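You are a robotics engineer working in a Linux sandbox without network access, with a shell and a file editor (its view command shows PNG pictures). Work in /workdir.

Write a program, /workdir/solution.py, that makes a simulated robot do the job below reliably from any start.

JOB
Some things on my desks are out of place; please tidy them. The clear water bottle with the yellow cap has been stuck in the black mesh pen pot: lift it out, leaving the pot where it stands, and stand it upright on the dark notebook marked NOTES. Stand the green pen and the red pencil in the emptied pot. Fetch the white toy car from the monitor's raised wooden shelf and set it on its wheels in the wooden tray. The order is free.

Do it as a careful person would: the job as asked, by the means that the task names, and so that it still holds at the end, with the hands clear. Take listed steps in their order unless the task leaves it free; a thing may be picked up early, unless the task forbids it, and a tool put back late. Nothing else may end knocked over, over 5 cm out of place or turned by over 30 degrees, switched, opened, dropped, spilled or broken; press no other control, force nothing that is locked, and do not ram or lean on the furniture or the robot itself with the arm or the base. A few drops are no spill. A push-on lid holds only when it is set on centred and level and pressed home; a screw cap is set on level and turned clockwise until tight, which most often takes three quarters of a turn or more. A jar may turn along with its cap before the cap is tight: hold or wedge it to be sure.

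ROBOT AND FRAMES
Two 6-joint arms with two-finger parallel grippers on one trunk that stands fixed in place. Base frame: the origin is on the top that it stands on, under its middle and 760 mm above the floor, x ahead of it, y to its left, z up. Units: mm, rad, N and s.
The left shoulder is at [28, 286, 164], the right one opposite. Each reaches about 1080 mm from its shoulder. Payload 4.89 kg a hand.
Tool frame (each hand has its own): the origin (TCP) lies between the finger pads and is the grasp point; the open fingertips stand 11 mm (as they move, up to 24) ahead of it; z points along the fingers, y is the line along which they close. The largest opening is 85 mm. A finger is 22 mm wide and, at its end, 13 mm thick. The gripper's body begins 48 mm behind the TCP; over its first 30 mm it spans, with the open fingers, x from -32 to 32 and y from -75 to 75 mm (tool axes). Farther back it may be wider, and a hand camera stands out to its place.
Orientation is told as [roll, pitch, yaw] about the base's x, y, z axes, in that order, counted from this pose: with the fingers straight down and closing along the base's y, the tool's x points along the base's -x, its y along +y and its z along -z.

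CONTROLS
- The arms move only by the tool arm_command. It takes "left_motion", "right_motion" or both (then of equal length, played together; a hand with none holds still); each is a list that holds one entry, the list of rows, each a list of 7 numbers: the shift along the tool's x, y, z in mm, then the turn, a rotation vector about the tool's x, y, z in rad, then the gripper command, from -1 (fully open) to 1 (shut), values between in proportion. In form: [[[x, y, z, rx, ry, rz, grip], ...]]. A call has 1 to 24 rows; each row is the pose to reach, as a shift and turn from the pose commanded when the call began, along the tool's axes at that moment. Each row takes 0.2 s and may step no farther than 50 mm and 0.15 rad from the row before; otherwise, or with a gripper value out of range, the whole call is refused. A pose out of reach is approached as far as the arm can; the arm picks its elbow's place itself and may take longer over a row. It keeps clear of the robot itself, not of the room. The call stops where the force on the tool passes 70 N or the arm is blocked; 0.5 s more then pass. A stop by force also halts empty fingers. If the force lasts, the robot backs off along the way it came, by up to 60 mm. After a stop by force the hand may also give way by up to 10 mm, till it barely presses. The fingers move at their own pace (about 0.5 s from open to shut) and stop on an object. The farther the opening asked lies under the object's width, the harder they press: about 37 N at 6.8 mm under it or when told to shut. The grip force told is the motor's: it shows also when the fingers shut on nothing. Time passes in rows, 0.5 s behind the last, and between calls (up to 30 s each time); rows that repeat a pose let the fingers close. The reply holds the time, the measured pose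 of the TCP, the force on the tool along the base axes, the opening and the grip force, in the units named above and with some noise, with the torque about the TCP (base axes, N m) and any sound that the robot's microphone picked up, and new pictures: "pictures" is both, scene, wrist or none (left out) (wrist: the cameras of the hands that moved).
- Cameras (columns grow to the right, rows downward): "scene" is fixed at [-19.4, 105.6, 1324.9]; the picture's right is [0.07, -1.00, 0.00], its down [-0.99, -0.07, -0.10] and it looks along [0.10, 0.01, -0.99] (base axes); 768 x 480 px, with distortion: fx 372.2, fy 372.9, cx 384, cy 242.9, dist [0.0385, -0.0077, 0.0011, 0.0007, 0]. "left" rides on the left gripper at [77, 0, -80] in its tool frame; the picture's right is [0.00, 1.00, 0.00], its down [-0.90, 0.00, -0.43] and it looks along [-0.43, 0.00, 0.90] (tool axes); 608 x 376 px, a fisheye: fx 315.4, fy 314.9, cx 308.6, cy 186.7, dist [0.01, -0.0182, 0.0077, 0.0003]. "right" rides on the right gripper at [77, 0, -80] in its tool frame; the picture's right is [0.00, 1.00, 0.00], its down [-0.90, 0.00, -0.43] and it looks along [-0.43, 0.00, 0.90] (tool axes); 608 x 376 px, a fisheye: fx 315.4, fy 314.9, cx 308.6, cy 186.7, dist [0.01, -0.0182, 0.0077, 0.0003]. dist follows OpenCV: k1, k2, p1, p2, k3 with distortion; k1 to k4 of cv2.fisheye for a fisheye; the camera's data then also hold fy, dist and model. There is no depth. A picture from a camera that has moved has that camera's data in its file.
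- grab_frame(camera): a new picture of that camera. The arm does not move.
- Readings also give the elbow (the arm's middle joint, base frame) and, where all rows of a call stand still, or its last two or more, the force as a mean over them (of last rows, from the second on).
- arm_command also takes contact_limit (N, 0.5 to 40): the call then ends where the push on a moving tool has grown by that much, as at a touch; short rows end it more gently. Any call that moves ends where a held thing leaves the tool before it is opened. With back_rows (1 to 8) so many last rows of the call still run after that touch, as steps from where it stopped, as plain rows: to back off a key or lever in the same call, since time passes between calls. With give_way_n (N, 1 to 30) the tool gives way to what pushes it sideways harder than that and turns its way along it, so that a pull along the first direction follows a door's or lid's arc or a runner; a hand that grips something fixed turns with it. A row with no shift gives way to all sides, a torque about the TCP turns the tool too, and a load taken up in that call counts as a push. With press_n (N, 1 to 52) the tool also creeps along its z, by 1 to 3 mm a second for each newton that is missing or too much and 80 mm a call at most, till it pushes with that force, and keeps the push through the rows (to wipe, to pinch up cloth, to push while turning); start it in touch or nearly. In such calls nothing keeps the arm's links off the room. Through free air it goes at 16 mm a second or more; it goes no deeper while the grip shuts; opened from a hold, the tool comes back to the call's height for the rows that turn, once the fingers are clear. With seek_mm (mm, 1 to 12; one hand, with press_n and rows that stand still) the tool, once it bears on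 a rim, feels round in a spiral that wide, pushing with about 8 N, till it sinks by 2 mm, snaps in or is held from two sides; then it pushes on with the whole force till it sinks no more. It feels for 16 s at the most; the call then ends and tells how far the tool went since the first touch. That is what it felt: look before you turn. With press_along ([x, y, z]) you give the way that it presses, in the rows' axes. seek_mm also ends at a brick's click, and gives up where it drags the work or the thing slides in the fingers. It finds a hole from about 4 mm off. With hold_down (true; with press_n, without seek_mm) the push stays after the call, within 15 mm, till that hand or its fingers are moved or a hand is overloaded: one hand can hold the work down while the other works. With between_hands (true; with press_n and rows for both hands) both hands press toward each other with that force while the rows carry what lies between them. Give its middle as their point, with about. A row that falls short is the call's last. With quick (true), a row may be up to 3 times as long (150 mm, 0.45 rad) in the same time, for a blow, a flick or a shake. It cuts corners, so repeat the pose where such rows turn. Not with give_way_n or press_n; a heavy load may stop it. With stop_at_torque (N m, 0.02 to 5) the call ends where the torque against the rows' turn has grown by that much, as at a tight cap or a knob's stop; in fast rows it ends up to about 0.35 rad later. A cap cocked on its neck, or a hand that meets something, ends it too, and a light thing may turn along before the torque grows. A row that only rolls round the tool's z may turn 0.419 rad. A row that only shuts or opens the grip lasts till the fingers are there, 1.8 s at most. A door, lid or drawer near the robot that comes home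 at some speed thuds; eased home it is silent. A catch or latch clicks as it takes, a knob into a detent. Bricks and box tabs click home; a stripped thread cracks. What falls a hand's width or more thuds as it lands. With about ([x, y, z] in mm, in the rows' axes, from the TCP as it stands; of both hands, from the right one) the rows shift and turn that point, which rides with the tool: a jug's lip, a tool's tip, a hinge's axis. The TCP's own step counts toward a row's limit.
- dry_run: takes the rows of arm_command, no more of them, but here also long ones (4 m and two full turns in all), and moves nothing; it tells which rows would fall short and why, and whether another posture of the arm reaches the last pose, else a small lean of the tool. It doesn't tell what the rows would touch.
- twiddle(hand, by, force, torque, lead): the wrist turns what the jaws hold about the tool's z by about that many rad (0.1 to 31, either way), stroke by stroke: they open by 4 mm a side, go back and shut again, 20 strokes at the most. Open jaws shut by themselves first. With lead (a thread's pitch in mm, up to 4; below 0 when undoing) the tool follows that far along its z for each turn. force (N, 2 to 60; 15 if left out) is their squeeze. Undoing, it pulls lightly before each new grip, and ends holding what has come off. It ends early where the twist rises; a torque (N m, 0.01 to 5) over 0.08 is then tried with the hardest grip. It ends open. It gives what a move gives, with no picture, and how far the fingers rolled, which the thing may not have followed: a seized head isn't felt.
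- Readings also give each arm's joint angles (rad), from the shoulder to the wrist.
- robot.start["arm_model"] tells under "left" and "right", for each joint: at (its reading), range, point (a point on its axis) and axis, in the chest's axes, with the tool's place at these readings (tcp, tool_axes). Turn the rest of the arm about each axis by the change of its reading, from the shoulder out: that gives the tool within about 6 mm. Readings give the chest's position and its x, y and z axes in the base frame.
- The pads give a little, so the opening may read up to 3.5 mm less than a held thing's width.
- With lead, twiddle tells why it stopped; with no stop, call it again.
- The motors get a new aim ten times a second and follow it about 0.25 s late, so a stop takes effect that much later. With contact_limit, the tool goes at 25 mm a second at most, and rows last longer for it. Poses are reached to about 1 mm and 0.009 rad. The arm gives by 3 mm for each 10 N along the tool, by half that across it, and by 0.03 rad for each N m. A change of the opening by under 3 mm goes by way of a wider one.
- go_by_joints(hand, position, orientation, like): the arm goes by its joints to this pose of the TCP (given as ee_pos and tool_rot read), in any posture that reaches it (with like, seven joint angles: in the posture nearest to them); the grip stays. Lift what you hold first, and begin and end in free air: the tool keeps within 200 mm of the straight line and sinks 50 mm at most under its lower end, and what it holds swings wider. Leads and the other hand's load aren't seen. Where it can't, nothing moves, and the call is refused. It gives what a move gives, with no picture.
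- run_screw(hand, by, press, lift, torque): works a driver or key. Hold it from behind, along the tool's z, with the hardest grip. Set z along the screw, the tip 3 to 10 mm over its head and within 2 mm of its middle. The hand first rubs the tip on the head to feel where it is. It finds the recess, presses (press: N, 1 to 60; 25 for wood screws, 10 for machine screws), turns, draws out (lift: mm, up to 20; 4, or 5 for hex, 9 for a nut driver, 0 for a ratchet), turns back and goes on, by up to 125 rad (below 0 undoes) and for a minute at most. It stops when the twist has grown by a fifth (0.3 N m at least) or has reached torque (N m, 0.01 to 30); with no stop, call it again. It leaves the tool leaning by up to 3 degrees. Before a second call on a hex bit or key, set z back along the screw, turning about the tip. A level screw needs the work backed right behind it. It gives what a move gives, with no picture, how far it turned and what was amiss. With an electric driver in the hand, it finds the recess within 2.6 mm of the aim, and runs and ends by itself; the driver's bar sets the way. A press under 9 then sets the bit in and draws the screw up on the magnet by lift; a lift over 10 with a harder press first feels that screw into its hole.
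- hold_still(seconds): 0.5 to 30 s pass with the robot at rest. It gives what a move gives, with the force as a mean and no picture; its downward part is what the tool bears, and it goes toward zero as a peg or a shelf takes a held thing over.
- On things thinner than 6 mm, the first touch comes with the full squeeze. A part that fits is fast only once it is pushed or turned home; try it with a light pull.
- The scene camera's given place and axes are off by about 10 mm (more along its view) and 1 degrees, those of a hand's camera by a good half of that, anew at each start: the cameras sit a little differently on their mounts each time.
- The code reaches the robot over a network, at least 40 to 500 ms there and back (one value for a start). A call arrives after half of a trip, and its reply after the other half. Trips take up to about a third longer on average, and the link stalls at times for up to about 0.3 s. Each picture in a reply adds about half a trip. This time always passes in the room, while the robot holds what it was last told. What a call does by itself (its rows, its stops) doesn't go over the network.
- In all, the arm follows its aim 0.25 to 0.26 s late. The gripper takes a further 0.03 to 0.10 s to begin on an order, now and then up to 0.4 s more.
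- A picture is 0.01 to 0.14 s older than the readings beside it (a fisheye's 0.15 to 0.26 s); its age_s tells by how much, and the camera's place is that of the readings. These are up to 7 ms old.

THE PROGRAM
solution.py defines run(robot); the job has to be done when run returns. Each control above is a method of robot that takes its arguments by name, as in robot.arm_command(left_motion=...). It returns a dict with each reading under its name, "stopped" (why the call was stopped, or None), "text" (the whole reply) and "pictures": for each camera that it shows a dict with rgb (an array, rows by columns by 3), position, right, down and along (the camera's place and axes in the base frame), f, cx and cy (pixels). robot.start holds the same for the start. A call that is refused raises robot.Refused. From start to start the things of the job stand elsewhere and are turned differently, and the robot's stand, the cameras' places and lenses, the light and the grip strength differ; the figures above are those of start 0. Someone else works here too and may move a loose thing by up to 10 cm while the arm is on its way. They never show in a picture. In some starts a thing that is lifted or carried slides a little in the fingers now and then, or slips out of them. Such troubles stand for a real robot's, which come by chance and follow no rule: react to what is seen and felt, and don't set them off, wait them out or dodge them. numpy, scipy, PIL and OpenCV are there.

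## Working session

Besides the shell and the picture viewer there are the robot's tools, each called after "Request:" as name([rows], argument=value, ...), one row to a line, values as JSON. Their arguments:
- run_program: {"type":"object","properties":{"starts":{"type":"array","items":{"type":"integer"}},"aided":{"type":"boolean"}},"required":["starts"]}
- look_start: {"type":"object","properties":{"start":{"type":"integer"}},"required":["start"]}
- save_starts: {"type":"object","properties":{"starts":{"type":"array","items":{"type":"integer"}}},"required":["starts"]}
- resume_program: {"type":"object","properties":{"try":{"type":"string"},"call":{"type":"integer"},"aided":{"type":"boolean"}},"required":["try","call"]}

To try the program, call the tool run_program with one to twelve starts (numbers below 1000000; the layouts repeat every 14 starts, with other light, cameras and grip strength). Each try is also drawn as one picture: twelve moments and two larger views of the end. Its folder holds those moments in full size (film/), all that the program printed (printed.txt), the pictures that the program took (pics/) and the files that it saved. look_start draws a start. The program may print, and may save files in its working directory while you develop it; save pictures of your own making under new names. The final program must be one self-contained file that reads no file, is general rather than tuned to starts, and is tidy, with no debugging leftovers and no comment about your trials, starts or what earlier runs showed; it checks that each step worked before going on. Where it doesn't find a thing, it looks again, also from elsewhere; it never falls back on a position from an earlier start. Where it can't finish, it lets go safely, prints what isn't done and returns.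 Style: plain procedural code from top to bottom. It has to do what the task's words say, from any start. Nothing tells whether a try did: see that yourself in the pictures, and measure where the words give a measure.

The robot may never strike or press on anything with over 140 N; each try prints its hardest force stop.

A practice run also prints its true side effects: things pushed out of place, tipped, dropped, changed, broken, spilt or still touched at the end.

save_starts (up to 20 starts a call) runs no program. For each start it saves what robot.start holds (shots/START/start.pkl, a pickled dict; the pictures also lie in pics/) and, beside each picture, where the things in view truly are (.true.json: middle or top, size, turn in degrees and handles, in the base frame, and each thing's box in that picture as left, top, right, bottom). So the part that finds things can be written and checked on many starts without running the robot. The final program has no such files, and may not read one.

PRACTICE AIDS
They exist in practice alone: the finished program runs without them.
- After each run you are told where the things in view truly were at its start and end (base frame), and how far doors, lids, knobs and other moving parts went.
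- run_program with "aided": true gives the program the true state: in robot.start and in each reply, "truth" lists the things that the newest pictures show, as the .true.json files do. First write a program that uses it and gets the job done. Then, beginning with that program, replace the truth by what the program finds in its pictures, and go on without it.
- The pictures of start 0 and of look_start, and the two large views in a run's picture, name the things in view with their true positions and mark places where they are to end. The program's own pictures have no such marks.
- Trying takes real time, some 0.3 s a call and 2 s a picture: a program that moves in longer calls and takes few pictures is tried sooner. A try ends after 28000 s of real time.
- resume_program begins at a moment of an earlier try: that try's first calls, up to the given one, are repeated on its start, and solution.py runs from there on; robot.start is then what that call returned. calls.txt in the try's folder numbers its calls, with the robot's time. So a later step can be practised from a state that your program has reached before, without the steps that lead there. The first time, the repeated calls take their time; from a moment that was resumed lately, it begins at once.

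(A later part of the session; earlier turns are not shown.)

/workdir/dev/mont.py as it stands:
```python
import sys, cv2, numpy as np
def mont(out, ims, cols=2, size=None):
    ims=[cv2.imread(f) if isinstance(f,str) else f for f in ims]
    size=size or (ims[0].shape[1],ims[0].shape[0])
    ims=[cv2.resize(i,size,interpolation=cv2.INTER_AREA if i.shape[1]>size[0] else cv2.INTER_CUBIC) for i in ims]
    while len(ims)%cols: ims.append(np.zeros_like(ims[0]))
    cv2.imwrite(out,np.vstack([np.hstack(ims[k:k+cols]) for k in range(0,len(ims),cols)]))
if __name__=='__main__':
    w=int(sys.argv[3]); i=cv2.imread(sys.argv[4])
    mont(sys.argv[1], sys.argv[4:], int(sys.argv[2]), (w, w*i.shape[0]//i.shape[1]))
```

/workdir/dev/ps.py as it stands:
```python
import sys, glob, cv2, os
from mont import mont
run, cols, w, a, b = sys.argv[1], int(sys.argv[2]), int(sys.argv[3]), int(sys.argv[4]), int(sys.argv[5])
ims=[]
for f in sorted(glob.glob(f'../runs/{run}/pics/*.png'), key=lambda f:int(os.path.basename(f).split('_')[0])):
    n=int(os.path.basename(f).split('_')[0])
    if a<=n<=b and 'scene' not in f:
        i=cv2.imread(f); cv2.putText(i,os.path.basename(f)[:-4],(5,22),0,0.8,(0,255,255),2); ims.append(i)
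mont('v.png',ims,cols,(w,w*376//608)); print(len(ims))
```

Request:
run_program(starts=[230,231,232,233,234,235,236,237,238,239,240,241], aided=false)

```text
start 230: the program ran to its end; ended at 515 s after 287 calls; force stops 0; side effects: none; picture: runs/039_start230/film.png
truly, at the start (base frame, mm): water bottle middle [400.0, 0.0, 111.0], turned 0.0 degrees; notebook middle [440.0, -160.0, 7.0], turned -88.0 degrees; pen middle [220.0, -5.0, 5.0], turned 171.0 degrees; pen pot top [400.0, 0.0, 4.0], turned 0.0 degrees; pencil middle [78.0, -143.0, 4.0], turned 137.0 degrees; toy coupe middle [-53.0, 947.0, 167.0], turned 4.0 degrees; wooden tray top [530.0, 60.0, 6.0], turned 90.0 degrees; spray bottle trigger middle [563.0, -270.0, 225.0], turned to -0.0 degrees (shut 0.0, open 20.0); lid middle [400.0, 0.0, 214.0], turned 0.0 degrees; power strip switch middle [652.0, 215.0, 40.0], turned to 12.0 degrees (shut -12.0, open 12.0); spray bottle middle [600.0, -270.0, 135.0], turned 0.0 degrees; water dish middle [590.0, -400.0, 20.0], turned 0.0 degrees; wooden tray middle [530.0, 60.0, 23.0], turned 90.0 degrees; crumpled paper ball middle [549.0, -520.0, 16.0]; harmonica middle [400.0, 200.0, 11.0], turned -105.0 degrees; aa battery middle [501.0, 314.0, 7.0], turned 20.0 degrees
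truly, at the end (base frame, mm): water bottle middle [437.0, -161.0, 120.0], turned 1.0 degrees; notebook middle [440.0, -160.0, 7.0], turned -88.0 degrees; pen middle [420.0, -11.0, 72.0], turned 153.0 degrees; pen pot top [400.0, 0.0, 4.0], turned 0.0 degrees; pencil middle [416.0, 1.0, 75.0], turned 158.0 degrees; toy coupe middle [533.0, 62.0, 18.0], turned 180.0 degrees; wooden tray top [530.0, 60.0, 6.0], turned 90.0 degrees; studio speaker middle [97.0, 1036.0, 247.0], turned -17.0 degrees
truly, parts that move: spray bottle trigger turns from 0 (shut) to 20 (open) degrees: -0 at the start, -0 to -0 on the way, -0 at the end; power strip switch turns from -12 (shut) to 12 (open) degrees: 12 at the start, 12 to 12 on the way, 12 at the end; capo jaw turns from 0 (shut) to 25 (open) degrees: -0 at the start, -0 to -0 on the way, -0 at the end; tempo dial turns from 0 (shut) to 270 (open) degrees: 67.5 at the start, 67.5 to 67.5 on the way, 67.5 at the end; metronome switch turns from -12 (shut) to 12 (open) degrees: -12 at the start, -12 to -12 on the way, -12 at the end; drive gain knob turns from 0 (shut) to 270 (open) degrees: 135 at the start, 135 to 135 on the way, 135 at the end; drive pedal footswitch slides from 0 (shut) to 2 (open) mm: -0 at the start, -0 to -0 on the way, -0 at the end; drive tone knob turns from 0 (shut) to 270 (open) degrees: 135 at the start, 135 to 135 on the way, 135 at the end
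pencil into the pot: the pencil is not where it should be

start 231: the program ran to its end; ended at 609 s after 351 calls; force stops 0; side effects: none; picture: runs/039_start231/film.png
truly, at the start (base frame, mm): water bottle middle [400.0, 0.0, 111.0], turned 0.0 degrees; notebook middle [440.0, -160.0, 7.0], turned -88.0 degrees; pen middle [101.0, 114.0, 5.0], turned 46.0 degrees; pen pot top [400.0, 0.0, 4.0], turned 0.0 degrees; pencil middle [192.0, -90.0, 4.0], turned -136.0 degrees; toy coupe middle [-53.0, 947.0, 167.0], turned 4.0 degrees; wooden tray top [530.0, 60.0, 6.0], turned 90.0 degrees; spray bottle trigger middle [563.0, -270.0, 225.0], turned to -0.0 degrees (shut 0.0, open 20.0); power strip switch middle [652.0, 215.0, 40.0], turned to 12.0 degrees (shut -12.0, open 12.0); lid middle [400.0, 0.0, 214.0], turned 0.0 degrees; spray bottle middle [600.0, -270.0, 135.0], turned 0.0 degrees; aa battery middle [501.0, 314.0, 7.0], turned 20.0 degrees; guitar string box middle [541.0, 418.0, 12.0], turned -81.0 degrees; bass string box middle [545.0, 418.0, 4.0], turned -90.0 degrees; guitar pick middle [435.0, 371.0, 5.0], turned -180.0 degrees; pick tin middle [420.0, 370.0, 12.0], turned 0.0 degrees
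truly, at the end (base frame, mm): water bottle middle [437.0, -161.0, 120.0], turned 1.0 degrees; notebook middle [440.0, -160.0, 7.0], turned -88.0 degrees; pen middle [418.0, 9.0, 70.0], turned 32.0 degrees; pen pot top [400.0, 0.0, 4.0], turned 0.0 degrees; pencil middle [417.0, 1.0, 76.0], turned -149.0 degrees; toy coupe middle [531.0, 62.0, 18.0], turned -179.0 degrees; wooden tray top [530.0, 60.0, 6.0], turned 90.0 degrees; studio speaker middle [97.0, 1036.0, 247.0], turned -17.0 degrees
truly, parts that move: spray bottle trigger turns from 0 (shut) to 20 (open) degrees: -0 at the start, -0 to -0 on the way, -0 at the end; power strip switch turns from -12 (shut) to 12 (open) degrees: 12 at the start, 12 to 12 on the way, 12 at the end; capo jaw turns from 0 (shut) to 25 (open) degrees: -0 at the start, -0 to -0 on the way, -0 at the end; drive gain knob turns from 0 (shut) to 270 (open) degrees: 135 at the start, 135 to 135 on the way, 135 at the end; drive tone knob turns from 0 (shut) to 270 (open) degrees: 135 at the start, 135 to 135 on the way, 135 at the end; tempo dial turns from 0 (shut) to 270 (open) degrees: 67.5 at the start, 67.5 to 67.5 on the way, 67.5 at the end; metronome switch turns from -12 (shut) to 12 (open) degrees: -12 at the start, -12 to -12 on the way, -12 at the end; drive pedal footswitch slides from 0 (shut) to 2 (open) mm: -0 at the start, -0 to -0 on the way, -0 at the end
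pencil into the pot: the right arm did not get where it should (stopped in row 8 (right hand): the held thing left the tool; the commanded pose is now the measured one)

start 232: the program ran to its end; ended at 406 s after 264 calls; force stops 0; side effects: none; picture: runs/039_start232/film.png
truly, at the start (base frame, mm): water bottle middle [350.0, 0.0, 111.0], turned 0.0 degrees; notebook middle [390.0, -160.0, 7.0], turned -88.0 degrees; pen middle [61.0, 133.0, 5.0], turned 17.0 degrees; pen pot top [350.0, 0.0, 4.0], turned 0.0 degrees; pencil middle [219.0, -89.0, 4.0], turned 91.0 degrees; toy coupe middle [-103.0, 947.0, 167.0], turned 4.0 degrees; wooden tray top [480.0, 60.0, 6.0], turned 90.0 degrees; spray bottle trigger middle [513.0, -270.0, 225.0], turned to -0.0 degrees (shut 0.0, open 20.0); spray bottle middle [550.0, -270.0, 135.0], turned 0.0 degrees; power strip switch middle [602.0, 215.0, 40.0], turned to 12.0 degrees (shut -12.0, open 12.0); water dish middle [540.0, -400.0, 20.0], turned 0.0 degrees; capo jaw middle [476.0, -310.0, 6.0], turned to -0.0 degrees (shut 0.0, open 25.0); guitar capo middle [462.0, -312.0, 6.0], turned 100.0 degrees; aa battery middle [451.0, 314.0, 7.0], turned 20.0 degrees; guitar string box middle [491.0, 418.0, 12.0], turned -81.0 degrees; bass string box middle [495.0, 418.0, 4.0], turned -90.0 degrees
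truly, at the end (base frame, mm): water bottle middle [387.0, -159.0, 120.0], turned 1.0 degrees; notebook middle [390.0, -160.0, 7.0], turned -88.0 degrees; pen middle [354.0, -5.0, 62.0], turned -29.0 degrees; pen pot top [350.0, 0.0, 4.0], turned 0.0 degrees; pencil middle [367.0, 0.0, 76.0], turned 149.0 degrees; toy coupe middle [476.0, 61.0, 18.0], turned 178.0 degrees; wooden tray top [480.0, 60.0, 6.0], turned 90.0 degrees; monitor power button middle [67.0, 897.0, 356.0], slid to -0.0 (shut 0.0, open 1.0); microphone middle [270.0, 1090.0, 529.0], turned 0.0 degrees; microphone boom middle [622.0, 1027.0, 504.0], turned to -0.1 degrees (shut 0.0, open 40.0); brightness button middle [28.0, 905.0, 356.0], slid to -0.0 (shut 0.0, open 1.0); studio speaker middle [47.0, 1036.0, 247.0], turned -17.0 degrees
truly, parts that move: spray bottle trigger turns from 0 (shut) to 20 (open) degrees: -0 at the start, -0 to -0 on the way, -0 at the end; power strip switch turns from -12 (shut) to 12 (open) degrees: 12 at the start, 12 to 12 on the way, 12 at the end; capo jaw turns from 0 (shut) to 25 (open) degrees: -0 at the start, -0 to -0 on the way, -0 at the end; drive gain knob turns from 0 (shut) to 270 (open) degrees: 135 at the start, 135 to 135 on the way, 135 at the end; drive pedal footswitch slides from 0 (shut) to 2 (open) mm: -0 at the start, -0 to -0 on the way, -0 at the end; drive tone knob turns from 0 (shut) to 270 (open) degrees: 135 at the start, 135 to 135 on the way, 135 at the end; tempo dial turns from 0 (shut) to 270 (open) degrees: 67.5 at the start, 67.5 to 67.5 on the way, 67.5 at the end; metronome switch turns from -12 (shut) to 12 (open) degrees: -12 at the start, -12 to -12 on the way, -12 at the end

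start 233: the program ran to its end; ended at 559 s after 350 calls; force stops 0; side effects: none; picture: runs/039_start233/film.png
truly, at the start (base frame, mm): water bottle middle [400.0, 0.0, 111.0], turned 0.0 degrees; notebook middle [440.0, -160.0, 7.0], turned -88.0 degrees; pen middle [98.0, 39.0, 5.0], turned 92.0 degrees; pen pot top [400.0, 0.0, 4.0], turned 0.0 degrees; pencil middle [292.0, -161.0, 4.0], turned 105.0 degrees; toy coupe middle [-53.0, 947.0, 167.0], turned 4.0 degrees; wooden tray top [530.0, 60.0, 6.0], turned 90.0 degrees; spray bottle trigger middle [563.0, -271.0, 225.0], turned to -0.0 degrees (shut 0.0, open 20.0); spray bottle middle [600.0, -270.0, 135.0], turned 1.0 degrees; capo jaw middle [526.0, -310.0, 6.0], turned to -0.0 degrees (shut 0.0, open 25.0); guitar capo middle [512.0, -312.0, 6.0], turned 100.0 degrees; water dish middle [590.0, -400.0, 20.0], turned 0.0 degrees; lid middle [400.0, 0.0, 214.0], turned 0.0 degrees; patch lead middle [408.0, -375.0, 11.0]; patch lead plug middle [349.0, -331.0, 18.0], turned -90.0 degrees; drive gain knob middle [316.0, -298.0, 43.0], turned to 135.0 degrees (shut 0.0, open 270.0)
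truly, at the end (base frame, mm): water bottle middle [437.0, -161.0, 120.0], turned 1.0 degrees; notebook middle [440.0, -160.0, 7.0], turned -88.0 degrees; pen middle [403.0, 5.0, 62.0], turned 61.0 degrees; pen pot top [400.0, 0.0, 4.0], turned 0.0 degrees; pencil middle [416.0, 10.0, 77.0], turned 66.0 degrees; toy coupe middle [522.0, 52.0, 18.0], turned -136.0 degrees; wooden tray top [530.0, 60.0, 6.0], turned 90.0 degrees; studio speaker middle [97.0, 1036.0, 247.0], turned -17.0 degrees
truly, parts that move: spray bottle trigger turns from 0 (shut) to 20 (open) degrees: -0 at the start, -0 to -0 on the way, -0 at the end; capo jaw turns from 0 (shut) to 25 (open) degrees: -0 at the start, -0 to -0 on the way, -0 at the end; drive gain knob turns from 0 (shut) to 270 (open) degrees: 135 at the start, 135 to 135 on the way, 135 at the end; power strip switch turns from -12 (shut) to 12 (open) degrees: 12 at the start, 12 to 12 on the way, 12 at the end; tempo dial turns from 0 (shut) to 270 (open) degrees: 67.5 at the start, 67.5 to 67.5 on the way, 67.5 at the end; metronome switch turns from -12 (shut) to 12 (open) degrees: -12 at the start, -12 to -12 on the way, -12 at the end; drive pedal footswitch slides from 0 (shut) to 2 (open) mm: -0 at the start, -0 to -0 on the way, -0 at the end; drive tone knob turns from 0 (shut) to 270 (open) degrees: 135 at the start, 135 to 135 on the way, 135 at the end
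pen into the pot: the left arm did not get where it should (stopped in row 8 (left hand): the held thing left the tool; the commanded pose is now the measured one)

start 234: the program ran to its end; ended at 430 s after 259 calls; force stops 0; side effects: none; picture: runs/039_start234/film.png
truly, at the start (base frame, mm): water bottle middle [400.0, 0.0, 111.0], turned 0.0 degrees; notebook middle [440.0, -160.0, 7.0], turned -88.0 degrees; pen middle [109.0, -22.0, 5.0], turned 115.0 degrees; pen pot top [400.0, 0.0, 4.0], turned 0.0 degrees; pencil middle [249.0, -132.0, 4.0], turned 94.0 degrees; toy coupe middle [-53.0, 947.0, 167.0], turned 4.0 degrees; wooden tray top [530.0, 60.0, 6.0], turned 90.0 degrees; spray bottle trigger middle [563.0, -270.0, 225.0], turned to -0.0 degrees (shut 0.0, open 20.0); lid middle [400.0, 0.0, 214.0], turned 0.0 degrees; spray bottle middle [600.0, -270.0, 135.0], turned 0.0 degrees; wooden tray middle [530.0, 60.0, 23.0], turned 90.0 degrees; power strip switch middle [652.0, 215.0, 40.0], turned to 12.0 degrees (shut -12.0, open 12.0); pen pot middle [400.0, 0.0, 49.0], turned 0.0 degrees; water dish middle [590.0, -400.0, 20.0], turned 0.0 degrees; harmonica middle [400.0, 200.0, 11.0], turned -105.0 degrees; capo jaw middle [526.0, -310.0, 6.0], turned to -0.0 degrees (shut 0.0, open 25.0)
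truly, at the end (base frame, mm): water bottle middle [438.0, -159.0, 120.0], turned 0.0 degrees; notebook middle [440.0, -160.0, 7.0], turned -88.0 degrees; pen middle [407.0, -1.0, 62.0], turned 128.0 degrees; pen pot top [400.0, 0.0, 4.0], turned 0.0 degrees; pencil middle [406.0, -15.0, 75.0], turned 125.0 degrees; toy coupe middle [523.0, 60.0, 18.0], turned -179.0 degrees; wooden tray top [530.0, 60.0, 6.0], turned 90.0 degrees; microphone middle [320.0, 1090.0, 529.0], turned 0.0 degrees; studio speaker middle [97.0, 1036.0, 247.0], turned -17.0 degrees
truly, parts that move: spray bottle trigger turns from 0 (shut) to 20 (open) degrees: -0 at the start, -0 to -0 on the way, -0 at the end; power strip switch turns from -12 (shut) to 12 (open) degrees: 12 at the start, 12 to 12 on the way, 12 at the end; capo jaw turns from 0 (shut) to 25 (open) degrees: -0 at the start, -0 to -0 on the way, -0 at the end; tempo dial turns from 0 (shut) to 270 (open) degrees: 67.5 at the start, 67.5 to 67.5 on the way, 67.5 at the end; metronome switch turns from -12 (shut) to 12 (open) degrees: -12 at the start, -12 to -12 on the way, -12 at the end; drive gain knob turns from 0 (shut) to 270 (open) degrees: 135 at the start, 135 to 135 on the way, 135 at the end; drive tone knob turns from 0 (shut) to 270 (open) degrees: 135 at the start, 135 to 135 on the way, 135 at the end; monitor screen turns from 0 (shut) to 15 (open) degrees: -0 at the start, -0 to -0 on the way, -0 at the end

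start 235: the program ran to its end; ended at 446 s after 289 calls; force stops 0; side effects: none; picture: runs/039_start235/film.png
truly, at the start (base frame, mm): water bottle middle [400.0, 0.0, 111.0], turned 0.0 degrees; notebook middle [440.0, -160.0, 7.0], turned -88.0 degrees; pen middle [260.0, -50.0, 5.0], turned 96.0 degrees; pen pot top [400.0, 0.0, 4.0], turned 0.0 degrees; pencil middle [152.0, -84.0, 4.0], turned 145.0 degrees; toy coupe middle [-53.0, 947.0, 167.0], turned 4.0 degrees; wooden tray top [530.0, 60.0, 6.0], turned 90.0 degrees; spray bottle trigger middle [563.0, -270.0, 225.0], turned to -0.0 degrees (shut 0.0, open 20.0); spray bottle middle [600.0, -270.0, 135.0], turned 0.0 degrees; lid middle [400.0, 0.0, 214.0], turned 0.0 degrees; power strip switch middle [652.0, 215.0, 40.0], turned to 12.0 degrees (shut -12.0, open 12.0); capo jaw middle [526.0, -310.0, 6.0], turned to -0.0 degrees (shut 0.0, open 25.0); guitar capo middle [512.0, -312.0, 6.0], turned 100.0 degrees; water dish middle [590.0, -400.0, 20.0], turned 0.0 degrees; wooden tray middle [530.0, 60.0, 23.0], turned 90.0 degrees; patch lead middle [408.0, -375.0, 11.0]
truly, at the end (base frame, mm): water bottle middle [439.0, -158.0, 120.0], turned 1.0 degrees; notebook middle [440.0, -160.0, 7.0], turned -88.0 degrees; pen middle [401.0, -5.0, 62.0], turned 119.0 degrees; pen pot top [400.0, 0.0, 4.0], turned 0.0 degrees; pencil middle [414.0, -9.0, 76.0], turned 123.0 degrees; toy coupe middle [526.0, 58.0, 18.0], turned -135.0 degrees; wooden tray top [530.0, 60.0, 6.0], turned 90.0 degrees; studio speaker middle [97.0, 1036.0, 247.0], turned -17.0 degrees
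truly, parts that move: spray bottle trigger turns from 0 (shut) to 20 (open) degrees: -0 at the start, -0 to -0 on the way, -0 at the end; power strip switch turns from -12 (shut) to 12 (open) degrees: 12 at the start, 12 to 12 on the way, 12 at the end; capo jaw turns from 0 (shut) to 25 (open) degrees: -0 at the start, -0 to -0 on the way, -0 at the end; drive tone knob turns from 0 (shut) to 270 (open) degrees: 135 at the start, 135 to 135 on the way, 135 at the end; tempo dial turns from 0 (shut) to 270 (open) degrees: 67.5 at the start, 67.5 to 67.5 on the way, 67.5 at the end; metronome switch turns from -12 (shut) to 12 (open) degrees: -12 at the start, -12 to -12 on the way, -12 at the end; drive gain knob turns from 0 (shut) to 270 (open) degrees: 135 at the start, 135 to 135 on the way, 135 at the end; drive pedal footswitch slides from 0 (shut) to 2 (open) mm: -0 at the start, -0 to -0 on the way, -0 at the end
car into the tray: the left arm did not get where it should (stopped in row 3 (left hand): the held thing left the tool; the commanded pose is now the measured one)

start 236: the program ran to its end; ended at 386 s after 267 calls; force stops 0; side effects: none; picture: runs/039_start236/film.png
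truly, at the start (base frame, mm): water bottle middle [350.0, 50.0, 111.0], turned 0.0 degrees; notebook middle [390.0, -110.0, 7.0], turned -88.0 degrees; pen middle [245.0, -20.0, 5.0], turned 98.0 degrees; pen pot top [350.0, 50.0, 4.0], turned 0.0 degrees; pencil middle [125.0, -9.0, 4.0], turned 111.0 degrees; toy coupe middle [-103.0, 997.0, 167.0], turned 4.0 degrees; wooden tray top [480.0, 110.0, 6.0], turned 90.0 degrees; spray bottle trigger middle [513.0, -221.0, 225.0], turned to -0.0 degrees (shut 0.0, open 20.0); spray bottle middle [550.0, -220.0, 135.0], turned 0.0 degrees; capo jaw middle [476.0, -260.0, 6.0], turned to -0.0 degrees (shut 0.0, open 25.0); guitar capo middle [462.0, -262.0, 6.0], turned 100.0 degrees; power strip switch middle [602.0, 265.0, 40.0], turned to 12.0 degrees (shut -12.0, open 12.0); water dish middle [540.0, -350.0, 20.0], turned 0.0 degrees; lid middle [350.0, 50.0, 214.0], turned 0.0 degrees; patch lead middle [358.0, -325.0, 11.0]; patch lead plug middle [299.0, -281.0, 18.0], turned -90.0 degrees
truly, at the end (base frame, mm): water bottle middle [391.0, -110.0, 120.0], turned 2.0 degrees; notebook middle [390.0, -110.0, 7.0], turned -88.0 degrees; pen middle [356.0, 49.0, 62.0], turned 148.0 degrees; pen pot top [350.0, 51.0, 4.0], turned 0.0 degrees; pencil middle [369.0, 53.0, 76.0], turned 152.0 degrees; toy coupe middle [478.0, 110.0, 18.0], turned 176.0 degrees; wooden tray top [480.0, 110.0, 6.0], turned 90.0 degrees; microphone middle [270.0, 1140.0, 529.0], turned 0.0 degrees; microphone boom middle [622.0, 1077.0, 504.0], turned to -0.1 degrees (shut 0.0, open 40.0)
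truly, parts that move: spray bottle trigger turns from 0 (shut) to 20 (open) degrees: -0 at the start, -0 to -0 on the way, -0 at the end; capo jaw turns from 0 (shut) to 25 (open) degrees: -0 at the start, -0 to -0 on the way, -0 at the end; power strip switch turns from -12 (shut) to 12 (open) degrees: 12 at the start, 12 to 12 on the way, 12 at the end; drive gain knob turns from 0 (shut) to 270 (open) degrees: 135 at the start, 135 to 135 on the way, 135 at the end; tempo dial turns from 0 (shut) to 270 (open) degrees: 67.5 at the start, 67.5 to 67.5 on the way, 67.5 at the end; drive tone knob turns from 0 (shut) to 270 (open) degrees: 135 at the start, 135 to 135 on the way, 135 at the end; drive pedal footswitch slides from 0 (shut) to 2 (open) mm: -0 at the start, -0 to -0 on the way, -0 at the end; echo time knob turns from 0 (shut) to 270 (open) degrees: 135 at the start, 135 to 135 on the way, 135 at the end

start 237: the program ran to its end; ended at 404 s after 263 calls; force stops 0; side effects: none; picture: runs/039_start237/film.png
truly, at the start (base frame, mm): water bottle middle [400.0, 0.0, 111.0], turned 0.0 degrees; notebook middle [416.0, -140.0, 7.0], turned -87.0 degrees; pen middle [79.0, -139.0, 5.0], turned 87.0 degrees; pen pot top [400.0, 0.0, 4.0], turned 0.0 degrees; pencil middle [165.0, 97.0, 4.0], turned -98.0 degrees; toy coupe middle [-53.0, 947.0, 167.0], turned 4.0 degrees; wooden tray top [530.0, 60.0, 6.0], turned 90.0 degrees; spray bottle trigger middle [563.0, -270.0, 225.0], turned to -0.0 degrees (shut 0.0, open 20.0); spray bottle middle [600.0, -270.0, 135.0], turned 0.0 degrees; water dish middle [590.0, -400.0, 20.0], turned 0.0 degrees; power strip switch middle [652.0, 215.0, 40.0], turned to 12.0 degrees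 (shut -12.0, open 12.0); capo jaw middle [526.0, -310.0, 6.0], turned to -0.0 degrees (shut 0.0, open 25.0); guitar capo middle [512.0, -312.0, 6.0], turned 100.0 degrees; lid middle [400.0, 0.0, 214.0], turned 0.0 degrees; aa battery middle [501.0, 314.0, 7.0], turned 20.0 degrees; crumpled paper ball middle [549.0, -520.0, 16.0]
truly, at the end (base frame, mm): water bottle middle [416.0, -141.0, 120.0], turned 0.0 degrees; notebook middle [416.0, -140.0, 7.0], turned -87.0 degrees; pen middle [400.0, -5.0, 62.0], turned 93.0 degrees; pen pot top [400.0, 0.0, 4.0], turned 0.0 degrees; pencil middle [390.0, -16.0, 77.0], turned -89.0 degrees; toy coupe middle [527.0, 62.0, 18.0], turned 180.0 degrees; wooden tray top [530.0, 60.0, 6.0], turned 90.0 degrees; microphone middle [320.0, 1090.0, 529.0], turned 0.0 degrees; microphone boom middle [672.0, 1027.0, 504.0], turned to -0.1 degrees (shut 0.0, open 40.0); studio speaker middle [97.0, 1036.0, 247.0], turned -17.0 degrees
truly, parts that move: spray bottle trigger turns from 0 (shut) to 20 (open) degrees: -0 at the start, -0 to -0 on the way, -0 at the end; power strip switch turns from -12 (shut) to 12 (open) degrees: 12 at the start, 12 to 12 on the way, 12 at the end; capo jaw turns from 0 (shut) to 25 (open) degrees: -0 at the start, -0 to -0 on the way, -0 at the end; tempo dial turns from 0 (shut) to 270 (open) degrees: 67.5 at the start, 67.5 to 67.5 on the way, 67.5 at the end; metronome switch turns from -12 (shut) to 12 (open) degrees: -12 at the start, -12 to -12 on the way, -12 at the end; drive gain knob turns from 0 (shut) to 270 (open) degrees: 135 at the start, 135 to 135 on the way, 135 at the end; drive tone knob turns from 0 (shut) to 270 (open) degrees: 135 at the start, 135 to 135 on the way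, 135 at the end; monitor screen turns from 0 (shut) to 15 (open) degrees: -0 at the start, -0 to -0 on the way, -0 at the end

start 238: the program ran to its end; ended at 1288 s after 737 calls; force stops 0; side effects: car white tipped; car white was dropped, not set down; picture: runs/039_start238/film.png
truly, at the start (base frame, mm): water bottle middle [400.0, 0.0, 111.0], turned 0.0 degrees; notebook middle [440.0, -160.0, 7.0], turned -88.0 degrees; pen middle [108.0, 7.0, 5.0], turned -103.0 degrees; pen pot top [400.0, 0.0, 4.0], turned 0.0 degrees; pencil middle [122.0, -89.0, 4.0], turned 1.0 degrees; toy coupe middle [-53.0, 947.0, 167.0], turned 4.0 degrees; wooden tray top [530.0, 60.0, 6.0], turned 90.0 degrees; spray bottle trigger middle [563.0, -270.0, 225.0], turned to -0.0 degrees (shut 0.0, open 20.0); spray bottle middle [600.0, -270.0, 135.0], turned 0.0 degrees; lid middle [400.0, 0.0, 214.0], turned 0.0 degrees; water dish middle [590.0, -400.0, 20.0], turned 0.0 degrees; capo jaw middle [526.0, -310.0, 6.0], turned to -0.0 degrees (shut 0.0, open 25.0); guitar capo middle [512.0, -312.0, 6.0], turned 100.0 degrees; power strip switch middle [652.0, 215.0, 40.0], turned to 12.0 degrees (shut -12.0, open 12.0); crumpled paper ball middle [549.0, -520.0, 16.0]; wooden tray middle [530.0, 60.0, 23.0], turned 90.0 degrees
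truly, at the end (base frame, mm): water bottle middle [436.0, -160.0, 120.0], turned 2.0 degrees; notebook middle [440.0, -160.0, 7.0], turned -88.0 degrees; pen middle [410.0, -19.0, 71.0], turned -63.0 degrees; pen pot top [400.0, 0.0, 4.0], turned 0.0 degrees; pencil middle [414.0, -10.0, 76.0], turned -53.0 degrees; toy coupe middle [-99.0, 855.0, 12.0], turned 99.0 degrees; wooden tray top [530.0, 60.0, 6.0], turned 90.0 degrees; monitor power button middle [117.0, 897.0, 356.0], slid to -0.0 (shut 0.0, open 1.0); brightness button middle [78.0, 905.0, 356.0], slid to -0.0 (shut 0.0, open 1.0); studio speaker middle [97.0, 1036.0, 247.0], turned -17.0 degrees
truly, parts that move: spray bottle trigger turns from 0 (shut) to 20 (open) degrees: -0 at the start, -0 to -0 on the way, -0 at the end; capo jaw turns from 0 (shut) to 25 (open) degrees: -0 at the start, -0 to -0 on the way, -0 at the end; power strip switch turns from -12 (shut) to 12 (open) degrees: 12 at the start, 12 to 12 on the way, 12 at the end; tempo dial turns from 0 (shut) to 270 (open) degrees: 67.5 at the start, 67.5 to 67.5 on the way, 67.5 at the end; metronome switch turns from -12 (shut) to 12 (open) degrees: -12 at the start, -12 to -12 on the way, -12 at the end; drive gain knob turns from 0 (shut) to 270 (open) degrees: 135 at the start, 135 to 135 on the way, 135 at the end; drive pedal footswitch slides from 0 (shut) to 2 (open) mm: -0 at the start, -0 to -0 on the way, -0 at the end; drive tone knob turns from 0 (shut) to 270 (open) degrees: 135 at the start, 135 to 135 on the way, 135 at the end
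car into the tray: the left arm did not get where it should (stopped in row 12 (left hand): the held thing left the tool; the commanded pose is now the measured one)
car into the tray: there is no room to take the car
car into the tray: there is no room to take the car
car into the tray: there is no room to take the car
car into the tray: there is no room to take the car
car into the tray: there is no room to take the car
car into the tray: there is no room to take the car
car into the tray: there is no room to take the car
car into the tray: there is no room to take the car
car into the tray: there is no room to take the car
car into the tray: there is no room to take the car
car into the tray: there is no room to take the car
pen into the pot: the left arm did not get where it should (stopped in row 8 (left hand): the held thing left the tool; the commanded pose is now the measured one)
pen into the pot: the left arm did not get where it should (stopped in row 2 (left hand): the held thing left the tool; the commanded pose is now the measured one)
pen into the pot: the left arm did not get where it should (stopped in row 21 (left hand): the held thing left the tool; the commanded pose is now the measured one)
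pen into the pot: stopped in row 1 (left hand): the held thing left the tool; the commanded pose is now the measured one
car into the tray: there is no room to take the car
car into the tray: there is no room to take the car
car into the tray: there is no room to take the car
car into the tray: there is no room to take the car
car into the tray: there is no room to take the car
car into the tray: there is no room to take the car
car into the tray: there is no room to take the car
car into the tray: there is no room to take the car
car into the tray: there is no room to take the car
car into the tray: there is no room to take the car
car into the tray: there is no room to take the car
car into the tray: there is no room to take the car
Not done: car into the tray

start 239: the program ran to its end; ended at 475 s after 293 calls; force stops 0; side effects: none; picture: runs/039_start239/film.png
truly, at the start (base frame, mm): water bottle middle [400.0, 0.0, 111.0], turned 0.0 degrees; notebook middle [440.0, -160.0, 7.0], turned -88.0 degrees; pen middle [115.0, 47.0, 5.0], turned 63.0 degrees; pen pot top [400.0, 0.0, 4.0], turned 0.0 degrees; pencil middle [132.0, -109.0, 4.0], turned 16.0 degrees; toy coupe middle [-53.0, 947.0, 167.0], turned 4.0 degrees; wooden tray top [530.0, 60.0, 6.0], turned 90.0 degrees; spray bottle trigger middle [563.0, -270.0, 225.0], turned to -0.0 degrees (shut 0.0, open 20.0); spray bottle middle [600.0, -270.0, 135.0], turned 0.0 degrees; power strip switch middle [652.0, 215.0, 40.0], turned to 12.0 degrees (shut -12.0, open 12.0); lid middle [400.0, 0.0, 214.0], turned 0.0 degrees; aa battery middle [501.0, 314.0, 7.0], turned 20.0 degrees; capo jaw middle [526.0, -310.0, 6.0], turned to -0.0 degrees (shut 0.0, open 25.0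); guitar capo middle [512.0, -312.0, 6.0], turned 100.0 degrees; water dish middle [590.0, -400.0, 20.0], turned 0.0 degrees; wooden tray middle [530.0, 60.0, 23.0], turned 90.0 degrees
truly, at the end (base frame, mm): water bottle middle [439.0, -161.0, 120.0], turned 2.0 degrees; notebook middle [440.0, -160.0, 7.0], turned -88.0 degrees; pen middle [405.0, -3.0, 63.0], turned -24.0 degrees; pen pot top [400.0, 0.0, 4.0], turned 0.0 degrees; pencil middle [412.0, -14.0, 77.0], turned -22.0 degrees; toy coupe middle [527.0, 59.0, 18.0], turned -136.0 degrees; wooden tray top [530.0, 60.0, 6.0], turned 90.0 degrees; studio speaker middle [97.0, 1036.0, 247.0], turned -17.0 degrees
truly, parts that move: spray bottle trigger turns from 0 (shut) to 20 (open) degrees: -0 at the start, -0 to -0 on the way, -0 at the end; power strip switch turns from -12 (shut) to 12 (open) degrees: 12 at the start, 12 to 12 on the way, 12 at the end; capo jaw turns from 0 (shut) to 25 (open) degrees: -0 at the start, -0 to -0 on the way, -0 at the end; drive gain knob turns from 0 (shut) to 270 (open) degrees: 135 at the start, 135 to 135 on the way, 135 at the end; tempo dial turns from 0 (shut) to 270 (open) degrees: 67.5 at the start, 67.5 to 67.5 on the way, 67.5 at the end; metronome switch turns from -12 (shut) to 12 (open) degrees: -12 at the start, -12 to -12 on the way, -12 at the end; drive pedal footswitch slides from 0 (shut) to 2 (open) mm: -0 at the start, -0 to -0 on the way, -0 at the end; drive tone knob turns from 0 (shut) to 270 (open) degrees: 135 at the start, 135 to 135 on the way, 135 at the end
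pencil into the pot: the fingers are 0 mm apart and do not hold it as they should

start 240: the program ran to its end; ended at 534 s after 264 calls; force stops 0; side effects: none; picture: runs/039_start240/film.png
truly, at the start (base frame, mm): water bottle middle [400.0, 0.0, 111.0], turned 0.0 degrees; notebook middle [550.0, -141.0, 7.0], turned -89.0 degrees; pen middle [69.0, -188.0, 5.0], turned 172.0 degrees; pen pot top [400.0, 0.0, 4.0], turned 0.0 degrees; pencil middle [133.0, 77.0, 4.0], turned -138.0 degrees; toy coupe middle [-53.0, 947.0, 167.0], turned 4.0 degrees; wooden tray top [530.0, 60.0, 6.0], turned 90.0 degrees; spray bottle trigger middle [563.0, -270.0, 225.0], turned to -0.0 degrees (shut 0.0, open 20.0); lid middle [400.0, 0.0, 214.0], turned 0.0 degrees; spray bottle middle [600.0, -270.0, 135.0], turned 0.0 degrees; water dish middle [590.0, -400.0, 20.0], turned 0.0 degrees; crumpled paper ball middle [549.0, -520.0, 16.0]; capo jaw middle [526.0, -310.0, 6.0], turned to -0.0 degrees (shut 0.0, open 25.0); guitar capo middle [512.0, -312.0, 6.0], turned 100.0 degrees; power strip switch middle [652.0, 215.0, 40.0], turned to 12.0 degrees (shut -12.0, open 12.0); wooden tray middle [530.0, 60.0, 23.0], turned 90.0 degrees
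truly, at the end (base frame, mm): water bottle middle [543.0, -143.0, 120.0], turned -3.0 degrees; notebook middle [550.0, -141.0, 7.0], turned -89.0 degrees; pen middle [404.0, -1.0, 62.0], turned 150.0 degrees; pen pot top [399.0, 0.0, 4.0], turned 0.0 degrees; pencil middle [417.0, 0.0, 76.0], turned 151.0 degrees; toy coupe middle [530.0, 64.0, 18.0], turned -179.0 degrees; wooden tray top [530.0, 60.0, 6.0], turned 90.0 degrees; studio speaker middle [97.0, 1036.0, 247.0], turned -17.0 degrees
truly, parts that move: spray bottle trigger turns from 0 (shut) to 20 (open) degrees: -0 at the start, -0 to -0 on the way, -0 at the end; capo jaw turns from 0 (shut) to 25 (open) degrees: -0 at the start, -0 to -0 on the way, -0 at the end; power strip switch turns from -12 (shut) to 12 (open) degrees: 12 at the start, 12 to 12 on the way, 12 at the end; tempo dial turns from 0 (shut) to 270 (open) degrees: 67.5 at the start, 67.5 to 67.5 on the way, 67.5 at the end; metronome switch turns from -12 (shut) to 12 (open) degrees: -12 at the start, -12 to -12 on the way, -12 at the end; drive gain knob turns from 0 (shut) to 270 (open) degrees: 135 at the start, 135 to 135 on the way, 135 at the end; drive pedal footswitch slides from 0 (shut) to 2 (open) mm: -0 at the start, -0 to -0 on the way, -0 at the end; drive tone knob turns from 0 (shut) to 270 (open) degrees: 135 at the start, 135 to 135 on the way, 135 at the end

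start 241: the program ran to its end; ended at 465 s after 261 calls; force stops 0; side effects: none; picture: runs/039_start241/film.png
truly, at the start (base frame, mm): water bottle middle [400.0, 0.0, 111.0], turned 0.0 degrees; notebook middle [440.0, -160.0, 7.0], turned -88.0 degrees; pen middle [162.0, -219.0, 5.0], turned 34.0 degrees; pen pot top [400.0, 0.0, 4.0], turned 0.0 degrees; pencil middle [154.0, 33.0, 4.0], turned 66.0 degrees; toy coupe middle [-53.0, 947.0, 167.0], turned 4.0 degrees; wooden tray top [530.0, 60.0, 6.0], turned 90.0 degrees; spray bottle trigger middle [563.0, -270.0, 225.0], turned to -0.0 degrees (shut 0.0, open 20.0); lid middle [400.0, 0.0, 214.0], turned 0.0 degrees; spray bottle middle [600.0, -270.0, 135.0], turned 0.0 degrees; power strip switch middle [652.0, 215.0, 40.0], turned to 12.0 degrees (shut -12.0, open 12.0); wooden tray middle [530.0, 60.0, 23.0], turned 90.0 degrees; capo jaw middle [526.0, -310.0, 6.0], turned to -0.0 degrees (shut 0.0, open 25.0); guitar capo middle [512.0, -312.0, 6.0], turned 100.0 degrees; water dish middle [590.0, -400.0, 20.0], turned 0.0 degrees; pen pot middle [400.0, 0.0, 49.0], turned 0.0 degrees
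truly, at the end (base frame, mm): water bottle middle [435.0, -162.0, 120.0], turned 1.0 degrees; notebook middle [440.0, -160.0, 7.0], turned -88.0 degrees; pen middle [402.0, -6.0, 63.0], turned -42.0 degrees; pen pot top [400.0, 0.0, 4.0], turned 0.0 degrees; pencil middle [416.0, -6.0, 76.0], turned -43.0 degrees; toy coupe middle [533.0, 64.0, 18.0], turned -177.0 degrees; wooden tray top [530.0, 60.0, 6.0], turned 90.0 degrees; microphone middle [320.0, 1090.0, 529.0], turned 0.0 degrees; studio speaker middle [97.0, 1036.0, 247.0], turned -17.0 degrees
truly, parts that move: spray bottle trigger turns from 0 (shut) to 20 (open) degrees: -0 at the start, -0 to -0 on the way, -0 at the end; power strip switch turns from -12 (shut) to 12 (open) degrees: 12 at the start, 12 to 12 on the way, 12 at the end; capo jaw turns from 0 (shut) to 25 (open) degrees: -0 at the start, -0 to -0 on the way, -0 at the end; drive tone knob turns from 0 (shut) to 270 (open) degrees: 135 at the start, 135 to 135 on the way, 135 at the end; tempo dial turns from 0 (shut) to 270 (open) degrees: 67.5 at the start, 67.5 to 67.5 on the way, 67.5 at the end; metronome switch turns from -12 (shut) to 12 (open) degrees: -12 at the start, -12 to -12 on the way, -12 at the end; drive gain knob turns from 0 (shut) to 270 (open) degrees: 135 at the start, 135 to 135 on the way, 135 at the end; drive pedal footswitch slides from 0 (shut) to 2 (open) mm: -0 at the start, -0 to -0 on the way, -0 at the end
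```

```bash
cd /workdir/dev; sed -n 118,150p ../runs/039_start238/calls.txt | tr '\n' ';'; python3 ps.py 039_start238 3 608 136 182
```

```text
118 174.7 s arm_command;119 175.8 s hold_still;120 175.8 s grab_frame;121 177.1 s arm_command;122 178.1 s hold_still;123 178.2 s grab_frame;124 184.2 s arm_command;125 185.0 s arm_command;126 186.6 s arm_command;127 187.6 s arm_command;128 190.4 s arm_command;129 191.8 s arm_command;130 194.0 s arm_command;131 200.0 s arm_command;132 205.1 s arm_command;133 207.7 s arm_command;134 208.7 s hold_still;135 208.8 s grab_frame;136 210.4 s arm_command;137 211.4 s hold_still;138 211.5 s grab_frame;139 218.0 s arm_command;140 221.3 s arm_command;141 222.4 s hold_still;142 222.4 s grab_frame;143 225.1 s arm_command;144 226.2 s hold_still;145 226.2 s grab_frame;146 230.5 s arm_command;147 235.7 s arm_command;148 237.4 s arm_command;149 238.4 s hold_still;150 238.5 s grab_frame;9
```

View /workdir/dev/v.png

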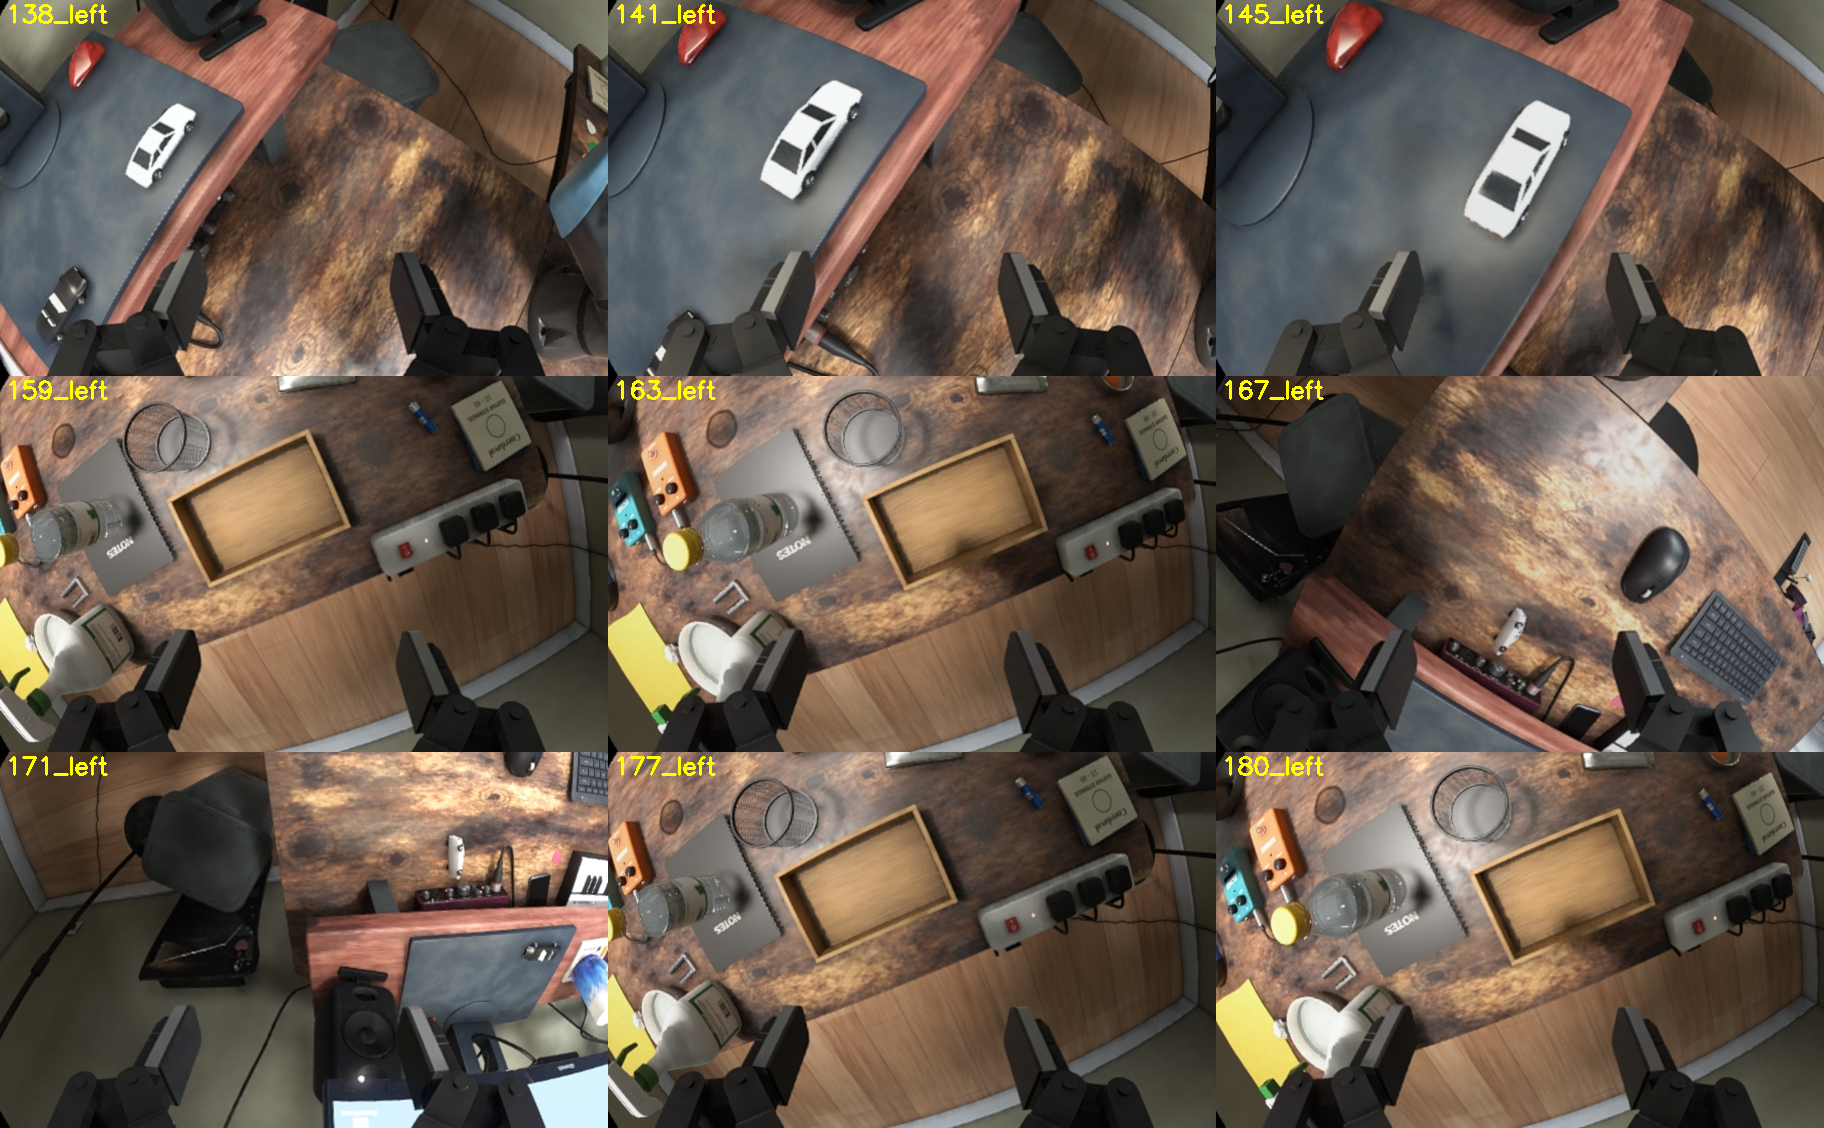

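```bash
cd /workdir; wc -l solution.py dev/p*.py; ls; ls runs | tail -30
```

```text
  1391 solution.py
   312 dev/p1_motion.py
   130 dev/p2_camera.py
   361 dev/p3_find.py
   596 dev/p4_job.py
    12 dev/pm.py
     9 dev/ps.py
  2811 total
__pycache__
dev
pics
runs
shots
solution.py
start0
036_start207
036_start208
036_start209
036_start210
036_start211
037_start212
037_start213
037_start214
037_start215
037_start216
037_start217
037_start218
037_start219
037_start220
037_start221
037_start222
037_start225
038_start217
039_start230
039_start231
039_start232
039_start233
039_start234
039_start235
039_start236
039_start237
039_start238
039_start239
039_start240
039_start241
```

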